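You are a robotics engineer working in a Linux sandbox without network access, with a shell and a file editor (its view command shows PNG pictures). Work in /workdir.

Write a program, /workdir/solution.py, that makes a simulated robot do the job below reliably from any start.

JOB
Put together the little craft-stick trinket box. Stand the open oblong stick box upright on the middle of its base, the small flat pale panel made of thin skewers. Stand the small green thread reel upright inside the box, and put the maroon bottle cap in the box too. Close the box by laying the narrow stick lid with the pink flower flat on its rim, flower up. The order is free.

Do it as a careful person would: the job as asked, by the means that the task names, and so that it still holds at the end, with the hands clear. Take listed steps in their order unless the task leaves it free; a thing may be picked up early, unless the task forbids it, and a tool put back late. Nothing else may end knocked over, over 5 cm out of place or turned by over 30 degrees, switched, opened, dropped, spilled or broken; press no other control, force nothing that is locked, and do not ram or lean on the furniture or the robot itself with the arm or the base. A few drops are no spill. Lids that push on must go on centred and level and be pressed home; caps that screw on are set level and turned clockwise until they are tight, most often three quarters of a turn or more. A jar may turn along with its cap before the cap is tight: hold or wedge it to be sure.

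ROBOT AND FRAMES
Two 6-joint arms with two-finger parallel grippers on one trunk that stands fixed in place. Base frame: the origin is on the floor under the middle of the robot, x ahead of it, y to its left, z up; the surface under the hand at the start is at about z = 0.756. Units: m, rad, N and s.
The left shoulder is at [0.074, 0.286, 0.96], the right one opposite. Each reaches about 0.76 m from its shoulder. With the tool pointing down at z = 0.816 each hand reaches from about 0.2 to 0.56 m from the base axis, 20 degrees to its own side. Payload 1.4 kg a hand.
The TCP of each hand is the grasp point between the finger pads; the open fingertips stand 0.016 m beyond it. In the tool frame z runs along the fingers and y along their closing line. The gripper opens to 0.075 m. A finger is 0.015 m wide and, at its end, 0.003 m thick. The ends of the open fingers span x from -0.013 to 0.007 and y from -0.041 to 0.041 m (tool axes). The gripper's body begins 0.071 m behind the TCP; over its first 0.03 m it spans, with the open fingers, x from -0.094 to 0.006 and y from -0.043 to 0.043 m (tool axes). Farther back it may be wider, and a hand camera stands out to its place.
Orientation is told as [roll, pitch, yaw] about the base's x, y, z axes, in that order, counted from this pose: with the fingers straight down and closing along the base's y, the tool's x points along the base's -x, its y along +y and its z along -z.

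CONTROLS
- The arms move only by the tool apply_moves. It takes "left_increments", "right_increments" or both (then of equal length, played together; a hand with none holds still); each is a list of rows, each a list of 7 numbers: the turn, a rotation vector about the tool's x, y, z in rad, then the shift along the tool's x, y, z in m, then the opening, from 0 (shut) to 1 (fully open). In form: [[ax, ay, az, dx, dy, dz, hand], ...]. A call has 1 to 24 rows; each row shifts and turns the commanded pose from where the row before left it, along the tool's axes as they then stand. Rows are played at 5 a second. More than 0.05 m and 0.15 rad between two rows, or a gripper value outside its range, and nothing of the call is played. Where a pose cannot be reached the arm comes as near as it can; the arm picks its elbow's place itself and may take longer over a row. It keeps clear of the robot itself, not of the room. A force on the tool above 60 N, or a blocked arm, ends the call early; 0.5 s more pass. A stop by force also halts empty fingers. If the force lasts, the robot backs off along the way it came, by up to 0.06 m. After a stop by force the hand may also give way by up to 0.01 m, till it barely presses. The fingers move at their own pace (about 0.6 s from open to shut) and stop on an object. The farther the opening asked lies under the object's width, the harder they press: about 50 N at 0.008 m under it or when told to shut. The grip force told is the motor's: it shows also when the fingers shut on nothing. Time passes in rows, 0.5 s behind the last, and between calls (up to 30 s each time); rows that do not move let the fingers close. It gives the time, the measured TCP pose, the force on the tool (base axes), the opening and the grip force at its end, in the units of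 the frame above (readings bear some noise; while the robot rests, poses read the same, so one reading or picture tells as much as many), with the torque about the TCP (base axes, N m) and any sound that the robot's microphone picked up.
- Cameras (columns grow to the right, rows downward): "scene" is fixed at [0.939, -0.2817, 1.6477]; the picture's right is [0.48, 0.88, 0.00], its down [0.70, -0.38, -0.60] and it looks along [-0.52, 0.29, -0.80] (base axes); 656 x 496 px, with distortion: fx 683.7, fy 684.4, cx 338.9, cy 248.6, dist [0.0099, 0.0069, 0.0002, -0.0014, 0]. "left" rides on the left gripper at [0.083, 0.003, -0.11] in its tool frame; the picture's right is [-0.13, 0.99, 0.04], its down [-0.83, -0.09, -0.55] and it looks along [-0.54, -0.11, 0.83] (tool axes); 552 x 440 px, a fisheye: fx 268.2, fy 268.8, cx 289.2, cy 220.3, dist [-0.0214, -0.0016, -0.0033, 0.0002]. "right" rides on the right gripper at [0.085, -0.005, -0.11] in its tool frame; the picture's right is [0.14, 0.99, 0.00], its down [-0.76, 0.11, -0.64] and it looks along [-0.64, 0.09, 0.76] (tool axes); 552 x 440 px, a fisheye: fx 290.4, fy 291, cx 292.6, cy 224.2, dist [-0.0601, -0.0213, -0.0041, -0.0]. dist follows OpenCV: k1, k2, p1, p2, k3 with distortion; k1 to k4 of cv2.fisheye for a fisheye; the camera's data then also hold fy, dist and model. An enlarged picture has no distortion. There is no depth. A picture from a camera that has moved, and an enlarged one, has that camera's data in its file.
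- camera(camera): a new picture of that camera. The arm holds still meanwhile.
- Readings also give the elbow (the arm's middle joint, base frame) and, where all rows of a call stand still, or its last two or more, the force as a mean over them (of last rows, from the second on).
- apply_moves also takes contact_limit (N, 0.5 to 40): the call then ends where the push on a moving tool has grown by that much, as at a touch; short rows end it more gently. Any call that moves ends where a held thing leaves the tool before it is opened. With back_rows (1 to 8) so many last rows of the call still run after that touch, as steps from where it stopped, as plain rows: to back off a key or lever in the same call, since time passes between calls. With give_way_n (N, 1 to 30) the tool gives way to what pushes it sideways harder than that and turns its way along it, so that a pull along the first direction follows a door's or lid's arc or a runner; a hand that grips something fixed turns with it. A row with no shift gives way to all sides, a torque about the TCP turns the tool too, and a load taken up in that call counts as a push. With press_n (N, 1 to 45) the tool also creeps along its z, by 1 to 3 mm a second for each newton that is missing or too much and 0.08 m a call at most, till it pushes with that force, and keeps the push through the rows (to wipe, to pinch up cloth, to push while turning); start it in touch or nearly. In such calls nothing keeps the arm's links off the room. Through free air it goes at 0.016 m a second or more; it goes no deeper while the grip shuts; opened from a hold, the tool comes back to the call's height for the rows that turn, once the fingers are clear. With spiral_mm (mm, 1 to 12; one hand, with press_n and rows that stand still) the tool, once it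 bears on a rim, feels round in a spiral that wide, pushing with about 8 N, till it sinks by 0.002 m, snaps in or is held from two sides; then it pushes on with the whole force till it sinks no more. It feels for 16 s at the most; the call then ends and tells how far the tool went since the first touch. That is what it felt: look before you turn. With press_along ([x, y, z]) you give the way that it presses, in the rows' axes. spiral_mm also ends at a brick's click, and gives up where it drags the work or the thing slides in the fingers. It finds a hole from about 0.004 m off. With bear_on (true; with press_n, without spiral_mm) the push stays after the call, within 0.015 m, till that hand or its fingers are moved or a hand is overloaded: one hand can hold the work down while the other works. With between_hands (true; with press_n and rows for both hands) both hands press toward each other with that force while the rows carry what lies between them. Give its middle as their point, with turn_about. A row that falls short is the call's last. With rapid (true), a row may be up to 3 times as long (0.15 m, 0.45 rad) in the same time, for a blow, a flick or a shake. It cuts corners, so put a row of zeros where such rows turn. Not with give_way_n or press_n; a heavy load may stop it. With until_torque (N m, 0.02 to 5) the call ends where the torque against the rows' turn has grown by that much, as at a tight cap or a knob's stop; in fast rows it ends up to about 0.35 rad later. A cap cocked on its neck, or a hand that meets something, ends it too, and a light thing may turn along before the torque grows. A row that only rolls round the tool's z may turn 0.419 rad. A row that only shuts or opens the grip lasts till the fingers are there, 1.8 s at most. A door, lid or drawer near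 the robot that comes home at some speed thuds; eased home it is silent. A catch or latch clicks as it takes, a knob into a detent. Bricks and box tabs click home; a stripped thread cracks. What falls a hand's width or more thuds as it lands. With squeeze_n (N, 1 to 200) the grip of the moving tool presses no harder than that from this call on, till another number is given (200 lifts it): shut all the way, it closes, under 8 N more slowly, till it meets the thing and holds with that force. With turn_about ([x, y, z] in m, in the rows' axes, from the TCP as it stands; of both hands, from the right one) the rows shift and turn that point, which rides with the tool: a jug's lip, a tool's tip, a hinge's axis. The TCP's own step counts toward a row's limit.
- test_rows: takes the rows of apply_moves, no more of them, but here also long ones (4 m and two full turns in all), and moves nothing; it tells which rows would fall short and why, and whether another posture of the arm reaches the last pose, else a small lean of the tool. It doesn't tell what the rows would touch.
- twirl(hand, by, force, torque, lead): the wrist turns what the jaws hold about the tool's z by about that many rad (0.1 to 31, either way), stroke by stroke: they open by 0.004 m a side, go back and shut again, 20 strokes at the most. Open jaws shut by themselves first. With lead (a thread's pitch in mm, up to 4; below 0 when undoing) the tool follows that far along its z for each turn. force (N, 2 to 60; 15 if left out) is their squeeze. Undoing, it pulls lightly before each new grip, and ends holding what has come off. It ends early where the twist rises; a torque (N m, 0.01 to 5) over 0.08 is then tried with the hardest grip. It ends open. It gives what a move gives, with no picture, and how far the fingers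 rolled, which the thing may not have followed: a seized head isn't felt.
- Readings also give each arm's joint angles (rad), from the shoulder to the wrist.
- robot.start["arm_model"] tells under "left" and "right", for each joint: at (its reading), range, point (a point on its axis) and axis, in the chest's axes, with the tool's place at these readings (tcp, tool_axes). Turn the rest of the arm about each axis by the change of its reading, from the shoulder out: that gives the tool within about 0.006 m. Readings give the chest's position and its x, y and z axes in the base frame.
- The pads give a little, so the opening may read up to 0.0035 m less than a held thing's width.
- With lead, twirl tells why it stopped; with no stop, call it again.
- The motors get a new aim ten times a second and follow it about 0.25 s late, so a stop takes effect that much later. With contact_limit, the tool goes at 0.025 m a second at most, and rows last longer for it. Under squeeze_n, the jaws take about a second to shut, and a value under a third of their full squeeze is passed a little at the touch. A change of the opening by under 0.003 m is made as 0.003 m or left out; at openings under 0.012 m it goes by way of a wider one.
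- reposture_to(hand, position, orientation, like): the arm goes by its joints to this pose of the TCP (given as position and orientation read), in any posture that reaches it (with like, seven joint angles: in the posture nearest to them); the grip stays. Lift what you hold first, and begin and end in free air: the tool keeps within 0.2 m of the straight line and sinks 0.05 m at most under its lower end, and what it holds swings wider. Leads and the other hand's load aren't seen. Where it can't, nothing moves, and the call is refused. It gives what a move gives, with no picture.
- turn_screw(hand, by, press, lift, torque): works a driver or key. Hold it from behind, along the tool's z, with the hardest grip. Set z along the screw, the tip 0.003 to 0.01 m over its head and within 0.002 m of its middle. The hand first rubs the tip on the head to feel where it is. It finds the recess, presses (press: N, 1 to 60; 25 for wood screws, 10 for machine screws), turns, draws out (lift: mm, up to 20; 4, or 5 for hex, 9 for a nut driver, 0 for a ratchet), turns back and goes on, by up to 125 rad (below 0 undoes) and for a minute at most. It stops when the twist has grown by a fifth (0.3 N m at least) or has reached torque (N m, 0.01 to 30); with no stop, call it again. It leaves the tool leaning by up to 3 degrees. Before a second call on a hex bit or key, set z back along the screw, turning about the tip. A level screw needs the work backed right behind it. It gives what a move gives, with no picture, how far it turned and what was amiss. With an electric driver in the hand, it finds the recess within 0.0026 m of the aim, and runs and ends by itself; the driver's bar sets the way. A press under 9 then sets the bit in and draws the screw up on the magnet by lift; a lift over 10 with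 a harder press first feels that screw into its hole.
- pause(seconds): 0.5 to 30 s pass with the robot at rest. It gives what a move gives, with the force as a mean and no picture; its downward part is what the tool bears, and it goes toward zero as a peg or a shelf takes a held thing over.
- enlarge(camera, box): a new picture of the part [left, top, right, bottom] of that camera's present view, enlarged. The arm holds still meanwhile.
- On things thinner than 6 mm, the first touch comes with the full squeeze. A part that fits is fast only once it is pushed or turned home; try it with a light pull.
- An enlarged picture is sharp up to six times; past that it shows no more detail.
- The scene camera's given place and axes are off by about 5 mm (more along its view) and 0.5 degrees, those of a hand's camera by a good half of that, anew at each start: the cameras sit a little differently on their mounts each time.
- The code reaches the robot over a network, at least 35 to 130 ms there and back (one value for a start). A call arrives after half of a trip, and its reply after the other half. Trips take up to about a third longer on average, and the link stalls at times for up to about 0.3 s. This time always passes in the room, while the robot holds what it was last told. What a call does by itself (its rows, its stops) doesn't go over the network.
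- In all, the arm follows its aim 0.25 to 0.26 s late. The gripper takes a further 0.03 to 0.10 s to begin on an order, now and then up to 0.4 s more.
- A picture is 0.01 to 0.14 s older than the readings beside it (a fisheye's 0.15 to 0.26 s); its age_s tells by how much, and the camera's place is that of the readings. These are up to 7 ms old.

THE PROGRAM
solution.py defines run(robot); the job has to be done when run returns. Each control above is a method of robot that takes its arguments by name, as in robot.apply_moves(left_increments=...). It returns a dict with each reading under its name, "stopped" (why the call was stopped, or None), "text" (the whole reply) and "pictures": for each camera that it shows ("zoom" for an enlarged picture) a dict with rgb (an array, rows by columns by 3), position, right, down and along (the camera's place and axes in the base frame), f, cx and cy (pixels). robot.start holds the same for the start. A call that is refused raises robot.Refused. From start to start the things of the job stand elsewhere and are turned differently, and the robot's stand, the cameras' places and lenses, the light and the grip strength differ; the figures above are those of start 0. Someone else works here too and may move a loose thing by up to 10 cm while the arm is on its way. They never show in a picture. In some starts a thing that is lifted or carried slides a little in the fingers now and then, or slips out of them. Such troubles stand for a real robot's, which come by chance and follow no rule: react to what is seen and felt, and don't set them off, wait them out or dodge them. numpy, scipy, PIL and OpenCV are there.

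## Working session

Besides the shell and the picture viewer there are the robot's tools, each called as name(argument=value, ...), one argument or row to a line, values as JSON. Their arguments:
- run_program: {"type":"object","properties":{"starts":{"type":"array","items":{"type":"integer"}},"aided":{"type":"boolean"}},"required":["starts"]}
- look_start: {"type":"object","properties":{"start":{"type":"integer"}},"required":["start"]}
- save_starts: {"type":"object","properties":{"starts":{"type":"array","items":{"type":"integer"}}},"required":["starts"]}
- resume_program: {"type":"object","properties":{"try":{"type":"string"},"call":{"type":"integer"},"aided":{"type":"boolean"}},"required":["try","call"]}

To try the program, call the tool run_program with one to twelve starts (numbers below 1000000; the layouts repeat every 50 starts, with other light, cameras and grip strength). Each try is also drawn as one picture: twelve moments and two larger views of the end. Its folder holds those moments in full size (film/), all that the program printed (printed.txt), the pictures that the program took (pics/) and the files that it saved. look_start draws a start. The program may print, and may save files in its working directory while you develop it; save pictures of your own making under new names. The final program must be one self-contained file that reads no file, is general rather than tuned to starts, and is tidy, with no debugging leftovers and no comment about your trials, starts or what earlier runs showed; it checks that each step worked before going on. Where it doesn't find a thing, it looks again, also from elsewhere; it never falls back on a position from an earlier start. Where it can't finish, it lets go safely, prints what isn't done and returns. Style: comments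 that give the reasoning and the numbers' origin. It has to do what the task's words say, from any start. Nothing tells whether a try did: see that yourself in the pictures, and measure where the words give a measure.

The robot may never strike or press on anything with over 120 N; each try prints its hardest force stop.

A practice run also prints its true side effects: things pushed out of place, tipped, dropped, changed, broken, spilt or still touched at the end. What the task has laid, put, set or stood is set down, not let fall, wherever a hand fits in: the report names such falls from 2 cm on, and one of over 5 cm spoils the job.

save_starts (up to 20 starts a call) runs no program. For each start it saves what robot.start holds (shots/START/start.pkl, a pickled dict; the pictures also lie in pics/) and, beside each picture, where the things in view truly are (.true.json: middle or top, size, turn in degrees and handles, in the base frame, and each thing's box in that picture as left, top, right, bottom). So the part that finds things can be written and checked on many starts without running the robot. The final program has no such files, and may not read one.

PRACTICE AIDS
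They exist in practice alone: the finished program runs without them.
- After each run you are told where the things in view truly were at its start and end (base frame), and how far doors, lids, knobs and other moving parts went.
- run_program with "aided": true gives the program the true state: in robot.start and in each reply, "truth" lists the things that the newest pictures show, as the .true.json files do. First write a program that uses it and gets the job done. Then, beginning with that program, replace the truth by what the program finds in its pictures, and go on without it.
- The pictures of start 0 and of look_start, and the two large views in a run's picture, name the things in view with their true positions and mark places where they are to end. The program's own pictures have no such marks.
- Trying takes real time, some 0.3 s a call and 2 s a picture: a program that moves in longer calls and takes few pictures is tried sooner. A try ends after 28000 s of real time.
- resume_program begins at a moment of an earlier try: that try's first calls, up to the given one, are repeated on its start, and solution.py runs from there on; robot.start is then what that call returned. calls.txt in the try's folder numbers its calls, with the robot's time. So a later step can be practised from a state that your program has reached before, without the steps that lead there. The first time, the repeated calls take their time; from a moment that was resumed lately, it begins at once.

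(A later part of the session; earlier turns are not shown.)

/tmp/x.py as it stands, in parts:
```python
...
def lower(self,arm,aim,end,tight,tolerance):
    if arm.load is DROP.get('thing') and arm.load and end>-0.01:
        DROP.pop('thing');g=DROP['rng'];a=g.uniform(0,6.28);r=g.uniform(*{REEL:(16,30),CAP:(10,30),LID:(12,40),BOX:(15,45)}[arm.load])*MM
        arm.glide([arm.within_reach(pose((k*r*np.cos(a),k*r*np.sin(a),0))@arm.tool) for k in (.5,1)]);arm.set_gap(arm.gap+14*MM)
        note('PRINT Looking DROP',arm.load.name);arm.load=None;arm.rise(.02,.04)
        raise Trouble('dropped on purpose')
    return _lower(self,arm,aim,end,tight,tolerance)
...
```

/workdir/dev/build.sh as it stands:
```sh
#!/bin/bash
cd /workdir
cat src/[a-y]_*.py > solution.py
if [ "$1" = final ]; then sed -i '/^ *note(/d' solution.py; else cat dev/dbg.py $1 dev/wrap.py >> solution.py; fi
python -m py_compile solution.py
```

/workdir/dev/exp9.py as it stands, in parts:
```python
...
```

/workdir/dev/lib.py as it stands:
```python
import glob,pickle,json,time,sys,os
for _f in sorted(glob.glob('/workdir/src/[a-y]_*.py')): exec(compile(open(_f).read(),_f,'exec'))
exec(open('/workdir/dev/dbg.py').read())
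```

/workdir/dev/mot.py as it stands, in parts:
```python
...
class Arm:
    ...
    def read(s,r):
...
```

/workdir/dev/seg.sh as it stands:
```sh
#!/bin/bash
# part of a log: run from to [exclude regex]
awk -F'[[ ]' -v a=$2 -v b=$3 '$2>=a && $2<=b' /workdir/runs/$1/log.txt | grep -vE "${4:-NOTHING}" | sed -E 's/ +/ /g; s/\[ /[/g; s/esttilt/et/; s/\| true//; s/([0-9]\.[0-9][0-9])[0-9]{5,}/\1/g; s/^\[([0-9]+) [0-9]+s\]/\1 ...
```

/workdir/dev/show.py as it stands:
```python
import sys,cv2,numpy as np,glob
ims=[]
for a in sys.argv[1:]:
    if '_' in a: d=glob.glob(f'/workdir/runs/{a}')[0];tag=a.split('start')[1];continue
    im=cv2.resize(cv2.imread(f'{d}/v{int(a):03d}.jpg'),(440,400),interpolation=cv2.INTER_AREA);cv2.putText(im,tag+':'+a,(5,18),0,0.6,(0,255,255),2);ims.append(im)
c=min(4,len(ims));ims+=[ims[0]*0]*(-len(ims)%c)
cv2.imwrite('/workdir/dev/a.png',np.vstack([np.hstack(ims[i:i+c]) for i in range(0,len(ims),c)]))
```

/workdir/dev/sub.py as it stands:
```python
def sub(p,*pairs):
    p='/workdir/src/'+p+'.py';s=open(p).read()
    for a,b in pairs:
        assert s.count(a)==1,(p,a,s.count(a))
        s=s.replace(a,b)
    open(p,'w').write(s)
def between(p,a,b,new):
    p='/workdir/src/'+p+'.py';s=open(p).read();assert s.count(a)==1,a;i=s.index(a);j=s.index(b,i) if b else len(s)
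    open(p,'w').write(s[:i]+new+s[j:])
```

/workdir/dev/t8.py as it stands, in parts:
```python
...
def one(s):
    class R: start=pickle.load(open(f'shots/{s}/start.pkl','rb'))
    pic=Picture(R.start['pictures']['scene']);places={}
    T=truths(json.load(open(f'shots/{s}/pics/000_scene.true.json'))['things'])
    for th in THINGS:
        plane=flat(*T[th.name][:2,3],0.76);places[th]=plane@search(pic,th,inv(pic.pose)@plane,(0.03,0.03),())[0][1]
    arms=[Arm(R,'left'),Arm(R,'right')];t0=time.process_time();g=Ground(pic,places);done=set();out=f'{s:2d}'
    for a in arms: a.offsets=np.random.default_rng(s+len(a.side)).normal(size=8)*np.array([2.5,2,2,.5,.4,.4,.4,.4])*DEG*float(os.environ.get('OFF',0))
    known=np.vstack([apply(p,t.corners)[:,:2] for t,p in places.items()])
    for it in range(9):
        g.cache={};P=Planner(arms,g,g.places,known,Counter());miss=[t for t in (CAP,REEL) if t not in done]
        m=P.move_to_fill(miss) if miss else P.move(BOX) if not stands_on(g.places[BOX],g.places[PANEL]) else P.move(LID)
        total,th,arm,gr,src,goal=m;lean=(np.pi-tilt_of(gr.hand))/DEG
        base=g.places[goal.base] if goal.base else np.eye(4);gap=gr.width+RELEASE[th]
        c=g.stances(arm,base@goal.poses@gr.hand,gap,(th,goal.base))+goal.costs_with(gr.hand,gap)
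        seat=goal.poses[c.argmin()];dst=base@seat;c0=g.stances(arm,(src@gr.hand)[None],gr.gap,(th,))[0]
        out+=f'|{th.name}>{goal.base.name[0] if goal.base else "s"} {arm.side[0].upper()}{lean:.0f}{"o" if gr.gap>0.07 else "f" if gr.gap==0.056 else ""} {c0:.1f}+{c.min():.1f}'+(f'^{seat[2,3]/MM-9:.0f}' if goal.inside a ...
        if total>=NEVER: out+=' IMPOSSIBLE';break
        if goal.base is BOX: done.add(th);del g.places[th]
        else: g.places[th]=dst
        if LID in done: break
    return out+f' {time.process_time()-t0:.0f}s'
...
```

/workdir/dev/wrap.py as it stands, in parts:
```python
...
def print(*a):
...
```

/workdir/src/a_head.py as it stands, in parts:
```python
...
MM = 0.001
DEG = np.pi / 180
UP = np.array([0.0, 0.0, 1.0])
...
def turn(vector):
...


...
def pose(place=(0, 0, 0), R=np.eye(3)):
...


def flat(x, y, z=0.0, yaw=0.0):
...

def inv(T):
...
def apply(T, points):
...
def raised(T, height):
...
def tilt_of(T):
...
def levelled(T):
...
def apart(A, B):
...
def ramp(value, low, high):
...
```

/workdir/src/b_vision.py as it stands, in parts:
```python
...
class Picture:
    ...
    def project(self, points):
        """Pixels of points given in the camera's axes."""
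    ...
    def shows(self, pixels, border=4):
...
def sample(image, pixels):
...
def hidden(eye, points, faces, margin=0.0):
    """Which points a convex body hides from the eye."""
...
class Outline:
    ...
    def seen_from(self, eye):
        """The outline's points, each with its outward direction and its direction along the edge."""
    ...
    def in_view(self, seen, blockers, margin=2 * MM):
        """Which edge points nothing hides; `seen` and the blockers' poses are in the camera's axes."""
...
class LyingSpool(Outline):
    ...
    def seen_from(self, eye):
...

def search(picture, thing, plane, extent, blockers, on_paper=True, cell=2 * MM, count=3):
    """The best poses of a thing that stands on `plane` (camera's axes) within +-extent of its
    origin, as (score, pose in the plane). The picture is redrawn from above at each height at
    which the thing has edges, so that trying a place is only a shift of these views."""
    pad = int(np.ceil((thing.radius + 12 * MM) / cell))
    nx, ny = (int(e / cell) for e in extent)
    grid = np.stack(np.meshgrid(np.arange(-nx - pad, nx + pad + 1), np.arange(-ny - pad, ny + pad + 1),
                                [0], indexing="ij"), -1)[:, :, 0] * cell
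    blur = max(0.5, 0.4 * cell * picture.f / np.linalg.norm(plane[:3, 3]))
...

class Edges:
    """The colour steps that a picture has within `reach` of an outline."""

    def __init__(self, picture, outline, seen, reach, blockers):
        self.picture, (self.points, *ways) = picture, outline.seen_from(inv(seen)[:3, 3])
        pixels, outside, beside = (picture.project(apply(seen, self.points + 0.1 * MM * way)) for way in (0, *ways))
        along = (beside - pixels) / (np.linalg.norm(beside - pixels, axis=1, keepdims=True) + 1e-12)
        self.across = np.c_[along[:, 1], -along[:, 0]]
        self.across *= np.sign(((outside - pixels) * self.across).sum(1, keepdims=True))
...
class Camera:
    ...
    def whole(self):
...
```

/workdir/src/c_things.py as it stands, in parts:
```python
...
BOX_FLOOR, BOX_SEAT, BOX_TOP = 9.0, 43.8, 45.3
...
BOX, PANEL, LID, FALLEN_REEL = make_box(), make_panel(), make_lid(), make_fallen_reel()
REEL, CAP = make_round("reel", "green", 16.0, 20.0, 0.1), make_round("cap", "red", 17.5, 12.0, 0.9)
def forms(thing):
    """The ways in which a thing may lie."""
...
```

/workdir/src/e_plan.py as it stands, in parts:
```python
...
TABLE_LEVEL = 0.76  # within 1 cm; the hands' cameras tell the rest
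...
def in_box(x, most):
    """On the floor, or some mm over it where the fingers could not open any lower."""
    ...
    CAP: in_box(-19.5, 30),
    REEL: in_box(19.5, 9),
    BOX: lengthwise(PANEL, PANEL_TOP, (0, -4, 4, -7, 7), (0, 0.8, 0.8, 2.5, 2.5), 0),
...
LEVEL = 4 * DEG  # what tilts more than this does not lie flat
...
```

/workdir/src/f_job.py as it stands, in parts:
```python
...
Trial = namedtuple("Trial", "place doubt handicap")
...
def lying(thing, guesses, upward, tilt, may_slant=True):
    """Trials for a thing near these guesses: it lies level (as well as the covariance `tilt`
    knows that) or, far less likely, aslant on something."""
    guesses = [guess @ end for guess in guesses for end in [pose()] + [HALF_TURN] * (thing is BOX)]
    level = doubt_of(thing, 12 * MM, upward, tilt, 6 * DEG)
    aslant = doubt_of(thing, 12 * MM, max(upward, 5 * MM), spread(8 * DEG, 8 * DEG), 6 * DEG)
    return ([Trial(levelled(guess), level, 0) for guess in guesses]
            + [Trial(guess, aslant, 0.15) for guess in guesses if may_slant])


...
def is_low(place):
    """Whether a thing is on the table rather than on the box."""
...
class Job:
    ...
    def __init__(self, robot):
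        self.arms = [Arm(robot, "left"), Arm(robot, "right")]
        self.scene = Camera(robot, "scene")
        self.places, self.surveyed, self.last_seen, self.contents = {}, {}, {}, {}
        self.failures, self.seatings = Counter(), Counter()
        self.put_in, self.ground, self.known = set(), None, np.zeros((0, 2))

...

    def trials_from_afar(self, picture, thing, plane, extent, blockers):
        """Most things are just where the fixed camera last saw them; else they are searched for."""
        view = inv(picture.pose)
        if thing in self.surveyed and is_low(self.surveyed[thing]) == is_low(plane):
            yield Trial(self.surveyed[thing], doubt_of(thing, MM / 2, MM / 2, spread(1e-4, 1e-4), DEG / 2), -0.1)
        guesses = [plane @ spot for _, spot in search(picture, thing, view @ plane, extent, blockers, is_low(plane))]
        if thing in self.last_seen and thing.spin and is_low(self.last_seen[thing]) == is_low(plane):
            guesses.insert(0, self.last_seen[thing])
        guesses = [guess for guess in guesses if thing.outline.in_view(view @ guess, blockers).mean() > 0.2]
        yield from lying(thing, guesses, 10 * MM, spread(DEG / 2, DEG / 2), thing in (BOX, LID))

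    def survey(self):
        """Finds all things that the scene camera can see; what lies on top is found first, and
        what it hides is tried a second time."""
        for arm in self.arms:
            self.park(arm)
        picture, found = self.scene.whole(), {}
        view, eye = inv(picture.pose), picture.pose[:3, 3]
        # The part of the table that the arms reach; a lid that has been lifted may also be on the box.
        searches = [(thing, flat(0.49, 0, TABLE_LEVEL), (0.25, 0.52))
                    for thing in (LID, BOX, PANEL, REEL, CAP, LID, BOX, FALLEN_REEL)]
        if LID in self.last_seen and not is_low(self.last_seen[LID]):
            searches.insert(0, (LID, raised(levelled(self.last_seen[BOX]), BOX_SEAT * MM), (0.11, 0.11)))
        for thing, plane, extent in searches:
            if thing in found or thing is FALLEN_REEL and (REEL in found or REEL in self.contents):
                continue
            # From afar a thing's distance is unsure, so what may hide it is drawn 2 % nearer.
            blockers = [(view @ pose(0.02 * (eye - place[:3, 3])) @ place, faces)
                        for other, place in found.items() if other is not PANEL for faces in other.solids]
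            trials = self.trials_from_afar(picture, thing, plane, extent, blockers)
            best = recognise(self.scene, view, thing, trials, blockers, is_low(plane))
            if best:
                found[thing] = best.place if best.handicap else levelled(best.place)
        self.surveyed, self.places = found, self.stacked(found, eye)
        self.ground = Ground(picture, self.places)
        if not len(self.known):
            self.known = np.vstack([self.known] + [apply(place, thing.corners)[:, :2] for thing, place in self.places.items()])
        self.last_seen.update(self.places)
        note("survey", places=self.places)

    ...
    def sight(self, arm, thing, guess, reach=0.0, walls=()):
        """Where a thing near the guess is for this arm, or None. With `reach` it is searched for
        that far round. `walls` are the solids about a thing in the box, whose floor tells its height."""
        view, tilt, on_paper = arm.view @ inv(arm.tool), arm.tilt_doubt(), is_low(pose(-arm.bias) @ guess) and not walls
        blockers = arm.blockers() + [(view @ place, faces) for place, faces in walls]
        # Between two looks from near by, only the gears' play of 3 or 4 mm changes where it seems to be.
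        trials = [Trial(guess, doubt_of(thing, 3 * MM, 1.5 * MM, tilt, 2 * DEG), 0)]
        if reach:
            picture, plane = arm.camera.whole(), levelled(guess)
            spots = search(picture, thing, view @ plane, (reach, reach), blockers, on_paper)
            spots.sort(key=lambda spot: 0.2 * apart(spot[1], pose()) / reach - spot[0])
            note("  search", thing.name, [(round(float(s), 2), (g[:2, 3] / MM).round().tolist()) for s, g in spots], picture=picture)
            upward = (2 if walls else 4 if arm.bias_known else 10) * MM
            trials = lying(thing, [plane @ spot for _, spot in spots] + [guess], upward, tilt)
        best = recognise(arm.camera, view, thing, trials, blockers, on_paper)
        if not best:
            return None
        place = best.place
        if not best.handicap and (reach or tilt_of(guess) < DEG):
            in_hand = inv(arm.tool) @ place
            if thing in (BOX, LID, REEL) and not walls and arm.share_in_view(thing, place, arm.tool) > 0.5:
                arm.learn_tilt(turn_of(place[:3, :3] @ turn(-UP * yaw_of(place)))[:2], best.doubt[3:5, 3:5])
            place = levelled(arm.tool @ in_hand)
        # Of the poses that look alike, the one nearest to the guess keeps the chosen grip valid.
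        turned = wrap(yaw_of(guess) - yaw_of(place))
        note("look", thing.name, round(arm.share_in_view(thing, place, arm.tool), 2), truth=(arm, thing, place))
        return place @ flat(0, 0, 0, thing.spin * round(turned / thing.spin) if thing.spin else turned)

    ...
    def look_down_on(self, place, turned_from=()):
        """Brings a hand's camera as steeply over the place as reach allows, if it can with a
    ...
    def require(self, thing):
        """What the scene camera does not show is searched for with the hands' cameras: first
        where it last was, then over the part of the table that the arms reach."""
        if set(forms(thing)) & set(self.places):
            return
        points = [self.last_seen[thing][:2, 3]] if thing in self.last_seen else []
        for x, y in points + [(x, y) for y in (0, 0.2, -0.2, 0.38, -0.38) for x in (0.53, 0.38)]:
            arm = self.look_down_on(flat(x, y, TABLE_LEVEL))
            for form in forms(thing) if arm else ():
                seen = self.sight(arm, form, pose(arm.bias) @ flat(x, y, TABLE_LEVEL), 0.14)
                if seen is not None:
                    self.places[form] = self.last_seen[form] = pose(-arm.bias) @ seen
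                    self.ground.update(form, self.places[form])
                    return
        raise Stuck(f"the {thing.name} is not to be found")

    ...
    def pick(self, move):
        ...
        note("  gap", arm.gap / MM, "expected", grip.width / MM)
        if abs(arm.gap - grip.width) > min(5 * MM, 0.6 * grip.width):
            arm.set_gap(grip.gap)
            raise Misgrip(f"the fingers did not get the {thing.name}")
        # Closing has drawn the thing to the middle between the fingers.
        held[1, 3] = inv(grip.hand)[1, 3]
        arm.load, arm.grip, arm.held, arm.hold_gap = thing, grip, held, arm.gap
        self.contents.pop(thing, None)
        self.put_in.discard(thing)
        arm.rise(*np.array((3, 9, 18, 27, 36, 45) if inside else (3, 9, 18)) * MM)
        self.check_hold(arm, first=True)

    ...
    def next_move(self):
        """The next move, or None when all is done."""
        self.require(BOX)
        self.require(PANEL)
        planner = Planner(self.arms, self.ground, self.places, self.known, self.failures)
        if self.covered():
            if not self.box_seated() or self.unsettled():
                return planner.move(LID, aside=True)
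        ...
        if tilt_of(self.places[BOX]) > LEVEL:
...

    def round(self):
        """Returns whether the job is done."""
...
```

```bash
cd /workdir && dev/seg.sh 027_start9 416 445 "fit (reel|cap|fallen|lid)" 130; dev/seg.sh 027_start5 218 232 "fit|search" 140;  python dev/show.py 027_start9 267 271 $(dev/seg.sh 027_start9 416 480 | grep "search box" | head -2 | sed -E 's/.*#//')
```

```text
416 fit box -0.1 0.72 [0.2 0.1 0. -0. 0. -0.1] #282
416 fit box 0 0.73 [2.3 0.6 4.6 -0. 0.2 -1.3] #283
417 fit panel -0.1 0.83 [0. -0.1 0. 0. 0. 0. ] #284
426 survey panel  [577.6 -45.9 756. ] yaw -80 tilt 0 err [-4.5 -3.3 4. ] et 0.0
426 survey box  [573. -46.2 763. ] yaw 99 tilt 0 err [-3.5 -5. 4. ] et 0.0
429 search box [(0.73, [-2.0, 0.0]), (0.31, [6.0, 54.0]), (0.25, [-28.0, 68.0])] #296
430 fit box 0 0.71 [1.1 2.1 0.2 -0. -0.5 1.1] #297
430 fit box 0 0.27 [-1.9 1.9 2.2 0.2 0. -1. ] #298
431 fit box 0 0.29 [0.9 1.1 -2.7 -0. 0. 5.2] #299
431 fit box 0 0.26 [1. -3.2 -1.9 -0.1 -0. 11.5] #300
432 fit box 0 0.33 [0.7 4.1 0.1 0.1 0.1 -3.1] #301
432 fit box 0 0.34 [-0.6 4.9 1.2 0.1 -0. -5.3] #302
432 fit box 0 0.72 [1.4 0.1 0.2 -0. -0.5 1.1] #303
432 fit box 0 0.27 [-1.7 -0.1 2.2 0.2 0. -1. ] #304
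432 fit box 0.15 0.71 [1.3 2.1 0.1 -0.1 -0.6 1.1] #305
432 look box 1.0  [573. -46.2 763. ] yaw 99 tilt 0 err [6. -5.2 -6.6] et 0.0
432 bias right [9.4 -0.2 -10.6] shift [0.7 0.1 0.2] False
433 search reel [(0.17, [-8.0, 14.0]), (0.16, [28.0, 14.0]), (0.15, [-26.0, -30.0])] #306
438 search fallen reel [(0.2, [16.0, 8.0]), (0.19, [-18.0, 12.0]), (0.19, [30.0, 14.0])] #315
443 search cap [(0.24, [-10.0, -14.0]), (0.21, [14.0, -2.0]), (0.24, [18.0, -12.0])] #324
218 look reel 1.0  [490. 132. 764.] yaw 167 tilt 0 err [-1.5 0.6 2.7] et 0.0
218 miss [-0.2 -0.8 -2.3 0.8 0.2 0.2] press 1.0 stalls 0 lead [1.4 15.2 0.3 -1.5 1.1 -2.4] margins [40.4 69.8]
220 look reel 1.0  [490. 132. 764.] yaw 167 tilt 0 err [-1.5 0.9 2.9] et 0.0
220 miss [-1.2 -1.6 -3.1 0.6 0.7 0.1] press 4.9 stalls 1 lead [0.3 21.4 -2.6 8.4 -1.3 -6.8] margins [40.8 70.4]
222 look reel 1.0  [490. 132. 764.] yaw 167 tilt 0 err [-1.9 1.2 2.7] et 0.0
222 miss [-0.8 -1.1 -2.1 0.9 0.6 -0.1] press 4.9 stalls 2 lead [-0.2 21.9 -1.1 6.1 0.2 -5.2] margins [40.6 70.1]
224 look reel 1.0  [490. 132. 764.] yaw 167 tilt 0 err [-1.8 0.6 2.8] et 0.0
224 miss [-0. -0.6 1.1 1. 0.2 0.3] press 5.1 stalls 0 lead [0.8 21.8 -4.2 8.2 4.7 6.6] margins [40.9 70.3]
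226 gap 30.2 expected 31.5
228 hold reel 30.2 -0.12  [488. 131. 778.] yaw 167 tilt 1 err [-1.8 -0.2 4.3] et 0.4
228 seat cost 1006.3 [19.5 0. 18. ] 0
229 seat cost 0.7 [500. 140. 760.] 60
231 hold reel 30.2 -0.12  [501. 140. 791.] yaw 167 tilt 2 err [-0.8 -1.5 3.7] et 2.1
232 hold reel 30.2 -0.12  [501. 140. 791.] yaw 167 tilt 2 err [-0.8 -1.5 3.7] et 2.1
232 miss [-0.4 -0.6 -26.3 -0.4 0.5 -0.1] press 6.2 stalls 0 lead [-4.8 28.3 -13.5 8.1 -7.8 -5.2] margins [31.4 66.2]
```

View /workdir/dev/a.png

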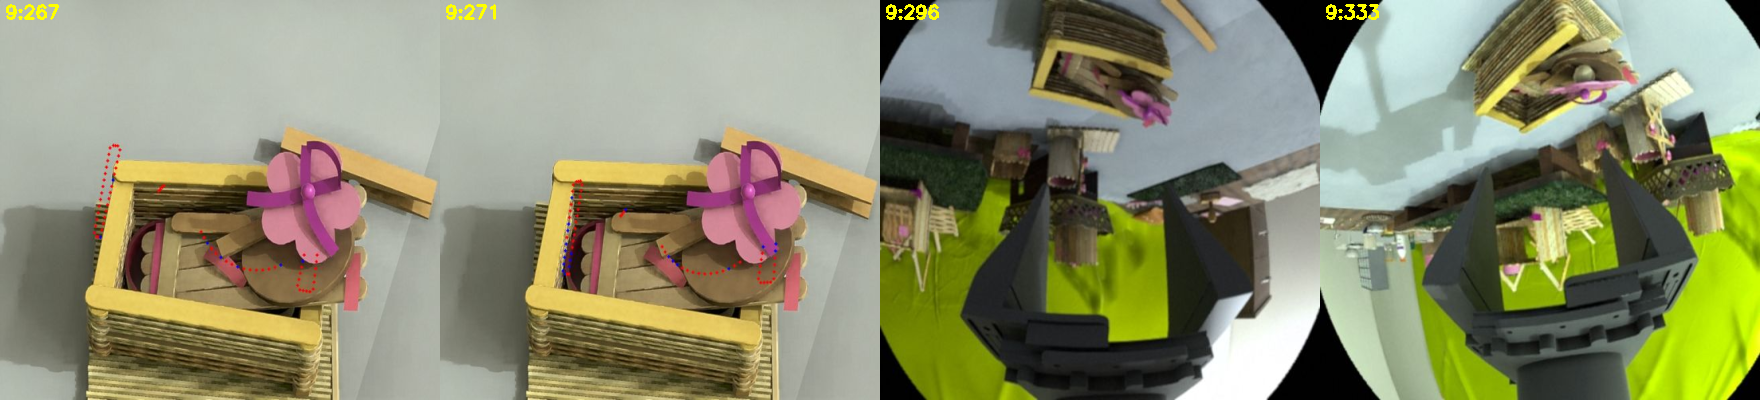

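```bash
cd /workdir && cat > /tmp/e5.py <<'E'
exec(open('/workdir/dev/sub.py').read())
between('b_vision','def search(','class Edges:','''def search(picture, thing, view, rest, extent, blockers, on_paper, cell=2 * MM, count=3):
    """The best poses, with their scores, of a thing that lies as high and as slanted as the pose
    `rest`, within +-extent of it and turned any way. `view` leads to the camera's axes. The picture
    is redrawn from above at each height at which the thing has edges, so that trying a place is
    only a shift of these drawings."""
    plane, pad = levelled(rest), int(np.ceil((thing.radius + 16 * MM) / cell))
    slant, seen = inv(plane) @ rest, view @ plane
    nx, ny = (int(e / cell) for e in extent)
    grid = np.stack(np.meshgrid(np.arange(-nx - pad, nx + pad + 1), np.arange(-ny - pad, ny + pad + 1),
                                [0], indexing="ij"), -1)[:, :, 0] * cell
    blur = max(0.5, 0.4 * cell * picture.f / np.linalg.norm(seen[:3, 3]))
    layers, drawings = {}, {}

    def colour_at(colour, point):
        level = round(point[2] / cell)
        if level not in layers:
            points = apply(seen, grid + UP * level * cell)
            pixels = picture.project(points)
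            layers[level] = pixels, picture.shows(pixels)
            for place, faces in blockers:
                layers[level][1][hidden(inv(place)[:3, 3], apply(inv(place), points), faces, 3 * MM)] = False
        if (colour, level) not in drawings:
            pixels, shown = layers[level]
            values = sample(cv2.GaussianBlur(picture.maps[colour], (0, 0), blur), pixels)
            drawings[colour, level] = np.where(shown, values, np.float32("nan"))
        i, j = np.round(point[:2] / cell).astype(int) + pad
        return drawings[colour, level][i:i + 2 * nx + 1, j:j + 2 * ny + 1]

    # What is hidden (NaN) counts neither much for nor much against a place.
    scores, outline = [], thing.outline if on_paper else thing.marks
    colours = [patch for patch in thing.patches if on_paper or patch[0] != "paper"]
    for yaw in thing.yaws:
        spin = flat(0, 0, 0, yaw) @ slant
        points, normals, _ = outline.seen_from(inv(seen @ spin)[:3, 3])
        use = np.flatnonzero(outline.in_view(seen @ spin, ()))[::2]
        edges, areas = np.zeros((2, 2 * nx + 1, 2 * ny + 1), np.float32)
        for point, out, colour in zip(apply(spin, points[use]), apply(spin, normals[use]), outline.colour[use]):
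            step = colour_at(colour, point - 3 * MM * out) - colour_at(colour, point + 3 * MM * out)
            edges += np.where(np.isnan(step), 0.3, np.clip(step / 0.16, -1, 1)) / len(use)
        for colour, low, high, point in colours:
            value = colour_at(colour, apply(spin, np.array(point) * MM))
            areas += np.where(np.isnan(value), 0.5, ramp(value, low, high)) / len(colours)
        scores.append(edges * areas)
    best, best_yaw, found = np.max(scores, 0), np.argmax(scores, 0), []
    for _ in range(count):
        i, j = np.unravel_index(best.argmax(), best.shape)
        found.append((best[i, j], plane @ flat((i - nx) * cell, (j - ny) * cell, 0, thing.yaws[best_yaw[i, j]]) @ slant))
        best[np.hypot(*np.ogrid[-i:2 * nx + 1 - i, -j:2 * ny + 1 - j]) * cell < 0.6 * thing.radius] = -1
    return [(score, place) for score, place in found if score > 0.15]


''')
sub('e_plan',("in_box(19.5, 9)","in_box(19.5, 15)"))
sub('f_job',
('''    """Trials for a thing near these guesses: it lies level (as well as the covariance `tilt`
    knows that) or, far less likely, aslant on something."""
''','''    """Trials for a thing near these guesses: it lies level (as well as the covariance `tilt`
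    knows that) or aslant on something, which is far less likely unless the guess is aslant."""
'''),
("[Trial(guess, aslant, 0.15) for guess","[Trial(guess, aslant, 0.15 if tilt_of(guess) < LEVEL else 0.02) for guess"),
('''    def trials_from_afar(self, picture, thing, plane, extent, blockers):
''','''    def perches(self):
        """How a lid that has been carried may rest on the box: level on the rim, with an end or
        a side sunk in down to the contents, or leaning on it from the table."""
        rests = ((BOX_SEAT, 0, 0), (34, 0, -17), (37, 0, 13), (38, 22, 0), (38, -22, 0), (24, 0, 33), (24, 0, -33))
        return [raised(levelled(self.last_seen[BOX]), height * MM) @ pose(R=turn((roll * DEG, pitch * DEG, 0)))
                for height, roll, pitch in rests if self.lid_carried]

    def trials_from_afar(self, picture, thing, rest, extent, blockers):
'''),
("is_low(self.surveyed[thing]) == is_low(plane)","is_low(self.surveyed[thing]) == is_low(rest)"),
("[plane @ spot for _, spot in search(picture, thing, view @ plane, extent, blockers, is_low(plane))]","[place for _, place in search(picture, thing, view, rest, extent, blockers, is_low(rest))]"),
("is_low(self.last_seen[thing]) == is_low(plane)","is_low(self.last_seen[thing]) == is_low(rest)"),
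('''        # The part of the table that the arms reach; a lid that has been lifted may also be on the box.
        searches = [(thing, flat(0.49, 0, TABLE_LEVEL), (0.25, 0.52))
                    for thing in (LID, BOX, PANEL, REEL, CAP, LID, BOX, FALLEN_REEL)]
        if LID in self.last_seen and not is_low(self.last_seen[LID]):
            searches.insert(0, (LID, raised(levelled(self.last_seen[BOX]), BOX_SEAT * MM), (0.11, 0.11)))
        for thing, plane, extent in searches:
''','''        table = flat(0.49, 0, TABLE_LEVEL), (0.25, 0.52)  # the part that the arms reach
        on_box = [(LID, rest, (0.11, 0.11)) for rest in self.perches()]
        others = [(thing, *table) for thing in (BOX, PANEL, REEL, CAP, LID, BOX, FALLEN_REEL)]
        for thing, rest, extent in on_box[:1] + [(LID, *table)] + on_box[1:] + others:
'''),
("self.trials_from_afar(picture, thing, plane, extent, blockers)","self.trials_from_afar(picture, thing, rest, extent, blockers)"),
("trials, blockers, is_low(plane))","trials, blockers, is_low(rest))"),
('''            picture, plane = arm.camera.whole(), levelled(guess)
            spots = search(picture, thing, view @ plane, (reach, reach), blockers, on_paper)
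            spots.sort(key=lambda spot: 0.2 * apart(spot[1], pose()) / reach - spot[0])
''','''            picture = arm.camera.whole()
            spots = search(picture, thing, view, guess, (reach, reach), blockers, on_paper)
            spots.sort(key=lambda spot: 0.2 * apart(spot[1], guess) / reach - spot[0])
'''),
("(g[:2, 3] / MM).round()","((g - guess)[:2, 3] / MM).round()"),
("[plane @ spot for _, spot in spots] + [guess]","[place for _, place in spots] + [guess]"),
("self.put_in, self.ground, self.known = set(), None, np.zeros((0, 2))","self.put_in, self.lid_carried, self.ground, self.known = set(), False, None, np.zeros((0, 2))"),
("        self.put_in.discard(thing)\n","        self.put_in.discard(thing)\n        self.lid_carried |= thing is LID\n"),
('''        points = [self.last_seen[thing][:2, 3]] if thing in self.last_seen else []
        for x, y in points + [(x, y) for y in (0, 0.2, -0.2, 0.38, -0.38) for x in (0.53, 0.38)]:
            arm = self.look_down_on(flat(x, y, TABLE_LEVEL))
            for form in forms(thing) if arm else ():
                seen = self.sight(arm, form, pose(arm.bias) @ flat(x, y, TABLE_LEVEL), 0.14)
''','''        points = [self.last_seen[thing][:2, 3]] if thing in self.last_seen else []
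        points += [(x, y) for y in (0, 0.2, -0.2, 0.38, -0.38) for x in (0.53, 0.38)]
        for rest in self.perches() * (thing is LID) + [flat(x, y, TABLE_LEVEL) for x, y in points]:
            arm = self.look_down_on(flat(*rest[:2, 3], TABLE_LEVEL))
            for form in forms(thing) if arm else ():
                seen = self.sight(arm, form, pose(arm.bias) @ rest, 0.14)
'''),
('''        self.require(PANEL)
''','''        self.require(PANEL)
        if self.lid_carried:
            self.require(LID)
'''),
)
E
python /tmp/e5.py; sed -i 's/plane@search(pic,th,inv(pic.pose)@plane,(0.03,0.03),())/search(pic,th,inv(pic.pose),plane,(0.03,0.03),(),True)/' dev/t8.py; sed -i "s/a=g.uniform(0,6.28);/a=g.uniform(0,6.28) if arm.load is not LID or not SEED else yaw_of(arm.tool@arm.held)+g.choice([0,0,3.14,3.14,1.57,-1.57])+g.normal()*.15;/" dev/exp9.py; (echo "WHICH=[LID];SEED=1"; cat dev/exp9.py) > /tmp/x.py; dev/build.sh /tmp/x.py
```

```text
(no output)
```

run_program(
  starts=[14,15,16,17,18,19],
  aided=true,
)

```text
start 14: the program ran to its end; ended at 328 s after 416 calls; force stops 0; side effects: none; picture: runs/028_start14/film.png
truly, at the start (base frame, m): stick box middle [0.471, -0.307, 0.777], turned 139.0 degrees; middle of the skewer panel, across the skewers top [0.506, -0.139, 0.762], turned -179.0 degrees; green thread reel middle [0.483, 0.121, 0.764], turned 84.0 degrees; stick box top [0.472, -0.305, 0.764], turned 143.0 degrees; maroon bottle cap middle [0.423, 0.147, 0.76], turned 127.0 degrees; flower lid middle [0.386, -0.157, 0.768], turned -97.0 degrees; peg lever middle [0.409, -0.024, 0.765], turned to -0.0 degrees (shut 0.0, open 16.0); clamping peg middle [0.409, -0.018, 0.758], turned -94.0 degrees; skewer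 panel middle [0.506, -0.139, 0.758], turned -179.0 degrees
truly, at the end (base frame, m): stick box middle [0.509, -0.138, 0.784], turned -95.0 degrees; middle of the skewer panel, across the skewers top [0.506, -0.139, 0.762], turned -179.0 degrees; green thread reel middle [0.506, -0.159, 0.781], turned 135.0 degrees; stick box top [0.506, -0.138, 0.771], turned -91.0 degrees; maroon bottle cap middle [0.507, -0.118, 0.777], turned -129.0 degrees; flower lid middle [0.507, -0.139, 0.82], turned -86.0 degrees; cotton rag middle [0.564, 0.62, 0.755], its own corners [[0.414, 0.75, 0.756], [0.431, 0.49, 0.757], [0.696, 0.5, 0.755], [0.68, 0.759, 0.757]], 100% lying open
truly, parts that move: peg lever turns from 0 (shut) to 16 (open) degrees: -0 at the start, -0 to -0 on the way, -0 at the end
The trinket box is put together.

start 15: the program ran to its end; ended at 480 s after 575 calls; force stops 0; side effects: none; picture: runs/028_start15/film.png
truly, at the start (base frame, m): stick box middle [0.549, -0.16, 0.776], turned -108.0 degrees; middle of the skewer panel, across the skewers top [0.562, 0.001, 0.76], turned -111.0 degrees; green thread reel middle [0.499, 0.163, 0.763], turned -6.0 degrees; stick box top [0.547, -0.159, 0.762], turned -104.0 degrees; maroon bottle cap middle [0.373, 0.124, 0.759], turned 142.0 degrees; flower lid middle [0.377, -0.192, 0.766], turned 72.0 degrees; peg lever middle [0.423, 0.103, 0.764], turned to -0.0 degrees (shut 0.0, open 16.0); clamping peg middle [0.423, 0.11, 0.757], turned -89.0 degrees; skewer panel middle [0.562, 0.001, 0.757], turned -111.0 degrees
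truly, at the end (base frame, m): stick box middle [0.563, 0.002, 0.783], turned 152.0 degrees; middle of the skewer panel, across the skewers top [0.562, 0.002, 0.76], turned -111.0 degrees; green thread reel middle [0.545, 0.014, 0.779], turned -24.0 degrees; stick box top [0.564, 0.005, 0.769], turned 157.0 degrees; maroon bottle cap middle [0.584, 0.001, 0.775], turned 15.0 degrees; flower lid middle [0.563, 0.007, 0.819], turned 162.0 degrees
truly, parts that move: peg lever turns from 0 (shut) to 16 (open) degrees: -0 at the start, -0 to -0 on the way, -0 at the end
The trinket box is put together.

start 16: the program ran to its end; ended at 406 s after 528 calls; force stops 0; side effects: none; picture: runs/028_start16/film.png
truly, at the start (base frame, m): stick box middle [0.531, -0.302, 0.78], turned -14.0 degrees; middle of the skewer panel, across the skewers top [0.555, -0.103, 0.765], turned -100.0 degrees; green thread reel middle [0.514, 0.051, 0.767], turned 107.0 degrees; stick box top [0.531, -0.305, 0.767], turned -10.0 degrees; maroon bottle cap middle [0.541, 0.18, 0.763], turned -28.0 degrees; flower lid middle [0.377, -0.297, 0.771], turned 179.0 degrees; peg lever middle [0.453, 0.022, 0.768], turned to -0.0 degrees (shut 0.0, open 16.0); clamping peg middle [0.454, 0.028, 0.761], turned -95.0 degrees; skewer panel middle [0.555, -0.103, 0.761], turned -100.0 degrees
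truly, at the end (base frame, m): stick box middle [0.552, -0.104, 0.787], turned 163.0 degrees; green thread reel middle [0.533, -0.097, 0.784], turned 64.0 degrees; stick box top [0.553, -0.101, 0.774], turned 168.0 degrees; flower lid middle [0.553, -0.096, 0.823], turned 173.0 degrees
truly, parts that move: peg lever turns from 0 (shut) to 16 (open) degrees: -0 at the start, -0 to -0 on the way, -0 at the end
The trinket box is put together.

start 17: the program ran to its end; ended at 379 s after 530 calls; force stops 0; side effects: none; picture: runs/028_start17/film.png
truly, at the start (base frame, m): stick box middle [0.569, -0.139, 0.792], turned 109.0 degrees; middle of the skewer panel, across the skewers top [0.418, 0.014, 0.776], turned -155.0 degrees; green thread reel middle [0.488, 0.15, 0.779], turned 127.0 degrees; stick box top [0.572, -0.138, 0.778], turned 113.0 degrees; maroon bottle cap middle [0.37, 0.236, 0.775], turned 3.0 degrees; flower lid middle [0.428, -0.151, 0.782], turned -160.0 degrees; skewer panel middle [0.418, 0.014, 0.773], turned -155.0 degrees; peg lever middle [0.448, 0.131, 0.78], turned to -0.0 degrees (shut 0.0, open 16.0); clamping peg middle [0.448, 0.137, 0.773], turned -87.0 degrees
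truly, at the end (base frame, m): stick box middle [0.413, 0.013, 0.799], turned 107.0 degrees; middle of the skewer panel, across the skewers top [0.418, 0.014, 0.776], turned -155.0 degrees; green thread reel middle [0.407, 0.035, 0.795], turned 64.0 degrees; stick box top [0.416, 0.014, 0.785], turned 112.0 degrees; maroon bottle cap middle [0.424, -0.004, 0.791], turned 30.0 degrees; flower lid middle [0.415, 0.014, 0.834], turned 117.0 degrees; cotton rag middle [0.486, 0.728, 0.77], its own corners [[0.321, 0.838, 0.771], [0.37, 0.582, 0.771], [0.632, 0.626, 0.77], [0.584, 0.881, 0.771]], 100% lying open
truly, parts that move: peg lever turns from 0 (shut) to 16 (open) degrees: -0 at the start, -0 to -0 on the way, -0 at the end
The trinket box is put together.

start 18: the program ran to its end; ended at 416 s after 577 calls; force stops 0; side effects: none; picture: runs/028_start18/film.png
truly, at the start (base frame, m): stick box middle [0.498, -0.254, 0.779], turned 159.0 degrees; middle of the skewer panel, across the skewers top [0.579, 0.001, 0.764], turned 91.0 degrees; green thread reel middle [0.575, 0.193, 0.767], turned -16.0 degrees; stick box top [0.499, -0.251, 0.766], turned 164.0 degrees; maroon bottle cap middle [0.375, 0.202, 0.763], turned -54.0 degrees; flower lid middle [0.438, -0.126, 0.77], turned -18.0 degrees; peg lever middle [0.446, 0.107, 0.767], turned to -0.0 degrees (shut 0.0, open 16.0); clamping peg middle [0.446, 0.113, 0.76], turned -88.0 degrees; skewer panel middle [0.579, 0.001, 0.76], turned 91.0 degrees
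truly, at the end (base frame, m): stick box middle [0.584, -0.003, 0.786], turned 175.0 degrees; middle of the skewer panel, across the skewers top [0.579, 0.001, 0.764], turned 91.0 degrees; green thread reel middle [0.564, -0.001, 0.783], turned 0.0 degrees; stick box top [0.584, -0.001, 0.773], turned 179.0 degrees; maroon bottle cap middle [0.605, -0.001, 0.779], turned 173.0 degrees; flower lid middle [0.585, 0.0, 0.822], turned 8.0 degrees; cotton rag middle [0.498, 0.72, 0.757], its own corners [[0.336, 0.834, 0.758], [0.379, 0.577, 0.759], [0.642, 0.614, 0.757], [0.6, 0.87, 0.759]], 100% lying open
truly, parts that move: peg lever turns from 0 (shut) to 16 (open) degrees: -0 at the start, -0 to -0 on the way, -0 at the end
The trinket box is put together.

start 19: the program ran to its end; ended at 527 s after 666 calls; force stops 0; side effects: none; picture: runs/028_start19/film.png
truly, at the start (base frame, m): stick box middle [0.473, -0.152, 0.78], turned -21.0 degrees; middle of the skewer panel, across the skewers top [0.523, 0.16, 0.764], turned -15.0 degrees; green thread reel middle [0.4, 0.302, 0.767], turned -80.0 degrees; stick box top [0.472, -0.155, 0.766], turned -16.0 degrees; maroon bottle cap middle [0.366, 0.365, 0.763], turned 132.0 degrees; flower lid middle [0.407, -0.037, 0.77], turned -139.0 degrees; peg lever middle [0.434, 0.201, 0.768], turned to -0.0 degrees (shut 0.0, open 16.0); clamping peg middle [0.433, 0.208, 0.76], turned -85.0 degrees; skewer panel middle [0.523, 0.16, 0.761], turned -15.0 degrees
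truly, at the end (base frame, m): stick box middle [0.523, 0.157, 0.787], turned 70.0 degrees; middle of the skewer panel, across the skewers top [0.523, 0.16, 0.764], turned -15.0 degrees; green thread reel middle [0.531, 0.179, 0.783], turned 174.0 degrees; stick box top [0.526, 0.157, 0.773], turned 74.0 degrees; maroon bottle cap middle [0.52, 0.14, 0.779], turned 68.0 degrees; flower lid middle [0.525, 0.154, 0.822], turned -101.0 degrees; cotton rag middle [0.459, 0.713, 0.758], its own corners [[0.29, 0.817, 0.759], [0.349, 0.563, 0.759], [0.609, 0.616, 0.758], [0.551, 0.869, 0.759]], 100% lying open
truly, parts that move: peg lever turns from 0 (shut) to 16 (open) degrees: -0 at the start, -0 to -0 on the way, -0 at the end
The trinket box is put together.
```

```bash
cd /workdir && cat > dev/brief.py <<'E'
import sys,glob,re,os
for a in sys.argv[1:]:
  for d in sorted(glob.glob(f'/workdir/runs/{a}*'),key=lambda d:int(d.split('start')[-1])):
    out=[]
    for l in open(d+'/log.txt'):
        n=l[1:].split(' ')[0]
        m=re.search(r'MOVE (.*?) to (\w*).* (left|right) lean (\d+) gap (\S+) cost (\S+)',l)
        if m: out.append(f'{n}:{m[1]}>{m[2][:1] or "s"} {m[3][0].upper()}{m[4]} c{m[6]}')
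        elif 'PRINT' in l and 'on purpose' not in l: out.append(f'!{n} '+re.sub(r'.*(PRINT (Looking (again, since )?)?|hand\): )','',l.strip())[:48].upper())
    print(os.path.basename(d)[9:]+':',' | '.join(out))
E
python dev/brief.py 028; for s in 14 15 16 17 18 19; do grep -A120 DROP runs/028_start$s/log.txt | grep "survey lid" | head -1| sed -E 's/ +/ /g'; done
```

```text
14: 12:cap>b R30 c3.9 | 112:reel>b R30 c4.6 | 213:box>p R10 c2.5 | 283:lid>b R20 c2.5 | !319 DROP LID | 332:lid>b R10 c2.5 | !416 THE TRINKET BOX IS PUT TOGETHER.
15: 8:box>s R20 c12.9 | 69:cap>b L20 c2.6 | 184:reel>b L20 c3.6 | !190 THE REEL IS NOT WHERE IT WAS. | 210:reel>b L30 c3.9 | 334:box>p L30 c2.8 | 434:lid>b R30 c3.4 | !475 DROP LID | 488:lid>b R30 c3.2 | !575 THE TRINKET BOX IS PUT TOGETHER.
16: 10:box>s R10 c14.4 | 77:cap>b L30 c3.7 | 188:reel>b R30 c3.9 | 292:box>p R20 c2.6 | 370:lid>b R20 c3.0 | !417 DROP LID | 431:lid>b R30 c2.8 | !528 THE TRINKET BOX IS PUT TOGETHER.
17: 10:box>p R20 c9.2 | 78:cap>b L20 c2.5 | !99 THE CAP IS NO LONGER THERE. | 109:cap>b L20 c2.9 | 220:reel>b L20 c3.6 | 328:lid>b R0 c3.2 | !376 DROP LID | 392:lid>b L0 c2.5 | !425 THE HELD THING LEFT THE TOOL; THE COMMANDED POSE | 440:lid>b L10 c2.5 | !530 THE TRINKET BOX IS PUT TOGETHER.
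18: 12:box>s R10 c12.2 | 91:cap>b L20 c2.5 | 202:reel>b L20 c3.6 | 336:box>p L40 c3.4 | 426:lid>b L40 c6.0 | !473 DROP LID | 487:lid>b L50 c6.3 | !577 THE TRINKET BOX IS PUT TOGETHER.
19: 10:box>p R50 c12.0 | 85:cap>b L20 c2.5 | 185:reel>b L20 c3.9 | 288:box>p L0 c3.0 | !342 THE PANEL IS NOT WHERE IT WAS. | 362:box>p L0 c2.8 | !434 SOMETHING IS IN THE WAY OF THE BOX. | 453:box>p L10 c2.9 | 537:lid>b L20 c3.0 | !572 DROP LID | 585:lid>b L30 c3.3 | !666 THE TRINKET BOX IS PUT TOGETHER.
[332 269s] survey lid | true [ 504. -161.2 804. ] yaw -93 tilt 2 err [ 6.3 14.1 6.8] esttilt 0.0
[488 420s] survey lid | true [538.9 29.5 805. ] yaw 156 tilt 0 err [20.7 9.2 5.8] esttilt 0.0
[431 344s] survey lid | true [528.3 -88.1 810. ] yaw 169 tilt 0 err [-2.5 4.6 0.8] esttilt 0.0
[392 289s] survey lid | true [405.1 42.5 821. ] yaw 111 tilt 0 err [-24.6 13.4 -10.2] esttilt 0.0
[487 356s] survey lid | true [578.2 -25.1 809. ] yaw -2 tilt 0 err [-3.3 1.7 1.8] esttilt 0.0
[585 471s] survey lid | true [519.2 186.6 809. ] yaw -107 tilt 0 err [10.8 -1.5 1.8] esttilt 0.0
```

```bash
cd /workdir && dev/seg.sh 028_start19 306 330 "miss|fit box" 120;echo; dev/seg.sh 028_start19 385 420 "fit" 130 | sed 's/lead.*//'
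```

```text
307 gap 8.1 expected 8.7
309 hold box 8.1 -0.12  [522.6 181.9 772. ] yaw 76 tilt 5 err [1.3 0.6 5.9] et 0.9
309 seat cost 0.0 [0. 0. 7.] 0
311 hold box 8.1 -0.12  [433.6 162.8 781. ] yaw 73 tilt 3 err [-0.3 -0.7 4.3] et 1.6
312 search panel [(0.73, [3.0, -5.0]), (0.23, [-37.0, 8.0]), (0.21, [23.0, 39.0])] #220
313 fit panel 0 0.61 [2. -0.2 -0.6 0.1 -0. 2.8] #221
314 fit panel 0 0.56 [-1.8 0.6 -0.4 0. 0. 0.5] #222
315 fit panel 0 0.21 [-1.3 2.3 3.2 -0.1 -0.2 6.3] #223
315 fit panel 0 0.61 [4.5 -5.2 -0.5 0.1 -0. -1.4] #224
315 fit panel 0.15 0.82 [0.1 1.3 3.2 4.2 -1.4 2.6] #225
315 look panel 0.76  [522.4 160.2 757. ] yaw 72 tilt 0 err [3. -0.9 1.7] et 4.5
315 bias left [-4.3 2.4 -1.3] shift [2.6 -3.7 3.2] False
317 hold box 8.1 -0.12  [418.6 222.7 785. ] yaw 72 tilt 3 err [0.4 1.8 2.9] et 1.7
318 search panel [(0.62, [-2.0, 7.0]), (0.23, [-46.0, 21.0]), (0.2, [-97.0, 63.0])] #227
319 fit panel 0 0.48 [2. -6.1 -8.8 0.1 -0.5 1.5] #228
320 fit panel 0 0.45 [-2.5 -3.8 0.1 0. 0. -0. ] #229
321 fit panel 0 0.0 [0. 0. 0. 0. 0. 0.] #230
321 fit panel 0 0.4 [-2.3 1.9 -5. 0.2 0.5 -2.5] #231
321 fit panel 0.15 0.78 [-0.6 -2.7 -3.2 5.7 -1.4 4.1] #232
321 fit panel 0.15 0.72 [-0.8 -4.4 -2.7 5.1 -2.8 4.2] #233
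321 fit panel 0.15 0.0 [0. 0. 0. 0. 0. 0.] #234
321 fit panel 0.15 0.78 [-2.5 4.2 -3.2 5.8 -1.2 0.2] #235
321 look panel 1.0  [522.4 160.2 757. ] yaw 72 tilt 0 err [0.5 3.3 -1.5] et 5.8
321 bias left [-6.9 6.7 -4.5] shift [-2.6 4.3 -3.2] False
322 seat cost 1.0 [420. 320. 760.] 165
325 hold box 8.1 -0.12  [414.2 325.6 769. ] yaw 165 tilt 4 err [0.2 3. 4.7] et 1.3
326 hold box 8.1 -0.12  [414.2 325.6 769. ] yaw 165 tilt 4 err [0.2 3. 4.7] et 1.3
328 hold box 8.1 -0.12  [415.2 325.6 763. ] yaw 165 tilt 4 err [-0.2 0.8 3.9] et 1.6
330 hold box 8.1 -0.12  [415.2 325.6 757. ] yaw 165 tilt 4 err [-0.2 0.8 4.1] et 2.0

385 hold box 64.8 -0.12  [414.2 325.6 773. ] yaw 165 tilt 0 err [-0.1 1.1 0.6] et 0.2
385 seat cost 0.3 [0. 0. 7.] 0
388 hold box 64.8 -0.12  [418.6 222.8 782. ] yaw 73 tilt 6 err [1.2 -3. 6.6] et 2.6
389 search panel [(0.87, [-1.0, -2.0]), (0.23, [-41.0, 11.0]), (0.22, [-19.0, -40.0])] #272
392 look panel 0.97  [522.4 160.2 757. ] yaw 72 tilt 0 err [2.3 -6.8 -6.9] et 0.0
392 bias left [-5.1 -3.6 -9.9] shift [2. -8.7 -7.4] False
392 seat cost 0.4 [0. 0. 7.] 0
394 hold box 64.8 -0.12  [524.6 155.7 765. ] yaw 72 tilt 5 err [-0.6 -2.5 6.2] et 2.0
395 look panel 0.26  [522.4 160.2 757. ] yaw 72 tilt 0 err [2.4 -2.3 -7.1] et 0.0
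396 hold box 64.8 -0.12  [524.6 155.7 765. ] yaw 72 tilt 5 err [-0.6 -2.5 6.2] et 2.0
396 miss [0.8 4.7 -14.3 0.2 -0.1 0.1] press -0.9 stalls 0 
399 hold box 64.8 -0.12  [525.6 158.7 767. ] yaw 71 tilt 4 err [0.3 -1.8 5. ] et 1.4
399 miss [-1.1 1.1 -15.1 -0.9 0.5 0.1] press 0.3 stalls 0 
401 look panel 0.25  [522.4 160.2 757. ] yaw 72 tilt 0 err [2.4 -2.5 -7.1] et 0.0
402 hold box 64.8 -0.12  [524.6 159.7 765. ] yaw 72 tilt 4 err [-0.2 -2. 4.3] et 1.0
402 miss [0.4 -0. -12.3 -1.4 0.2 0. ] press 0.1 stalls 0 
404 look panel 0.25  [522.4 160.2 757. ] yaw 72 tilt 0 err [2.4 -2.5 -7.1] et 0.0
405 hold box 64.8 -0.12  [524.6 159.7 764. ] yaw 72 tilt 4 err [0.4 -2. 3.5] et 1.1
405 miss [-0.3 -0.1 -10.5 -1.4 0.3 0.1] press 3.7 stalls 1 
407 look panel 0.25  [522.4 160.2 757. ] yaw 72 tilt 0 err [2.4 -2.4 -7.1] et 0.0
408 hold box 64.8 -0.12  [525.6 160.7 764. ] yaw 71 tilt 4 err [-0.3 -1.9 3.2] et 1.1
408 miss [-0.5 -1. -10.3 -1.8 0.3 0.4] press 4.6 stalls 2 
410 look panel 0.25  [522.4 160.2 757. ] yaw 72 tilt 0 err [2.2 -3. -7.1] et 0.0
411 hold box 64.8 -0.12  [526.6 159.7 764. ] yaw 72 tilt 3 err [-0.4 -1.9 2.8] et 1.2
411 miss [-1.6 -0.7 -9.9 -1.8 0.4 0. ] press 5.5 stalls 3 
411 at seat [-1.6 -0.7 -9.9 -1.8 0.4 0. ]  [526.6 159.7 764. ] yaw 72 tilt 3 err [-0.4 -1.9 2.8] et 1.2
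413 seat cost 1.7 [460. 320. 760.] 135
415 hold box 64.8 -0.12  [454.5 317.7 766. ] yaw 136 tilt 3 err [1.4 1.7 3.3] et 2.1
416 hold box 64.8 -0.12  [454.5 317.7 766. ] yaw 136 tilt 3 err [1.4 1.7 3.3] et 2.1
416 miss [-0.9 -3. -19.2 -0.2 0.2 0.2] press -0.0 stalls 0 
418 hold box 64.8 -0.12  [453.5 316.7 767. ] yaw 137 tilt 3 err [1.6 0.7 2.4] et 2.1
418 miss [-0.2 -1. -19.3 -0.4 0.2 -0.6] press -0.2 stalls 0 
420 hold box 64.8 -0.12  [454.5 316.7 760. ] yaw 136 tilt 3 err [2.1 0.4 4. ] et 2.9
420 miss [-1.7 -0.6 -13.9 -0.3 1. 0.4] press 0.0 stalls 0 
```

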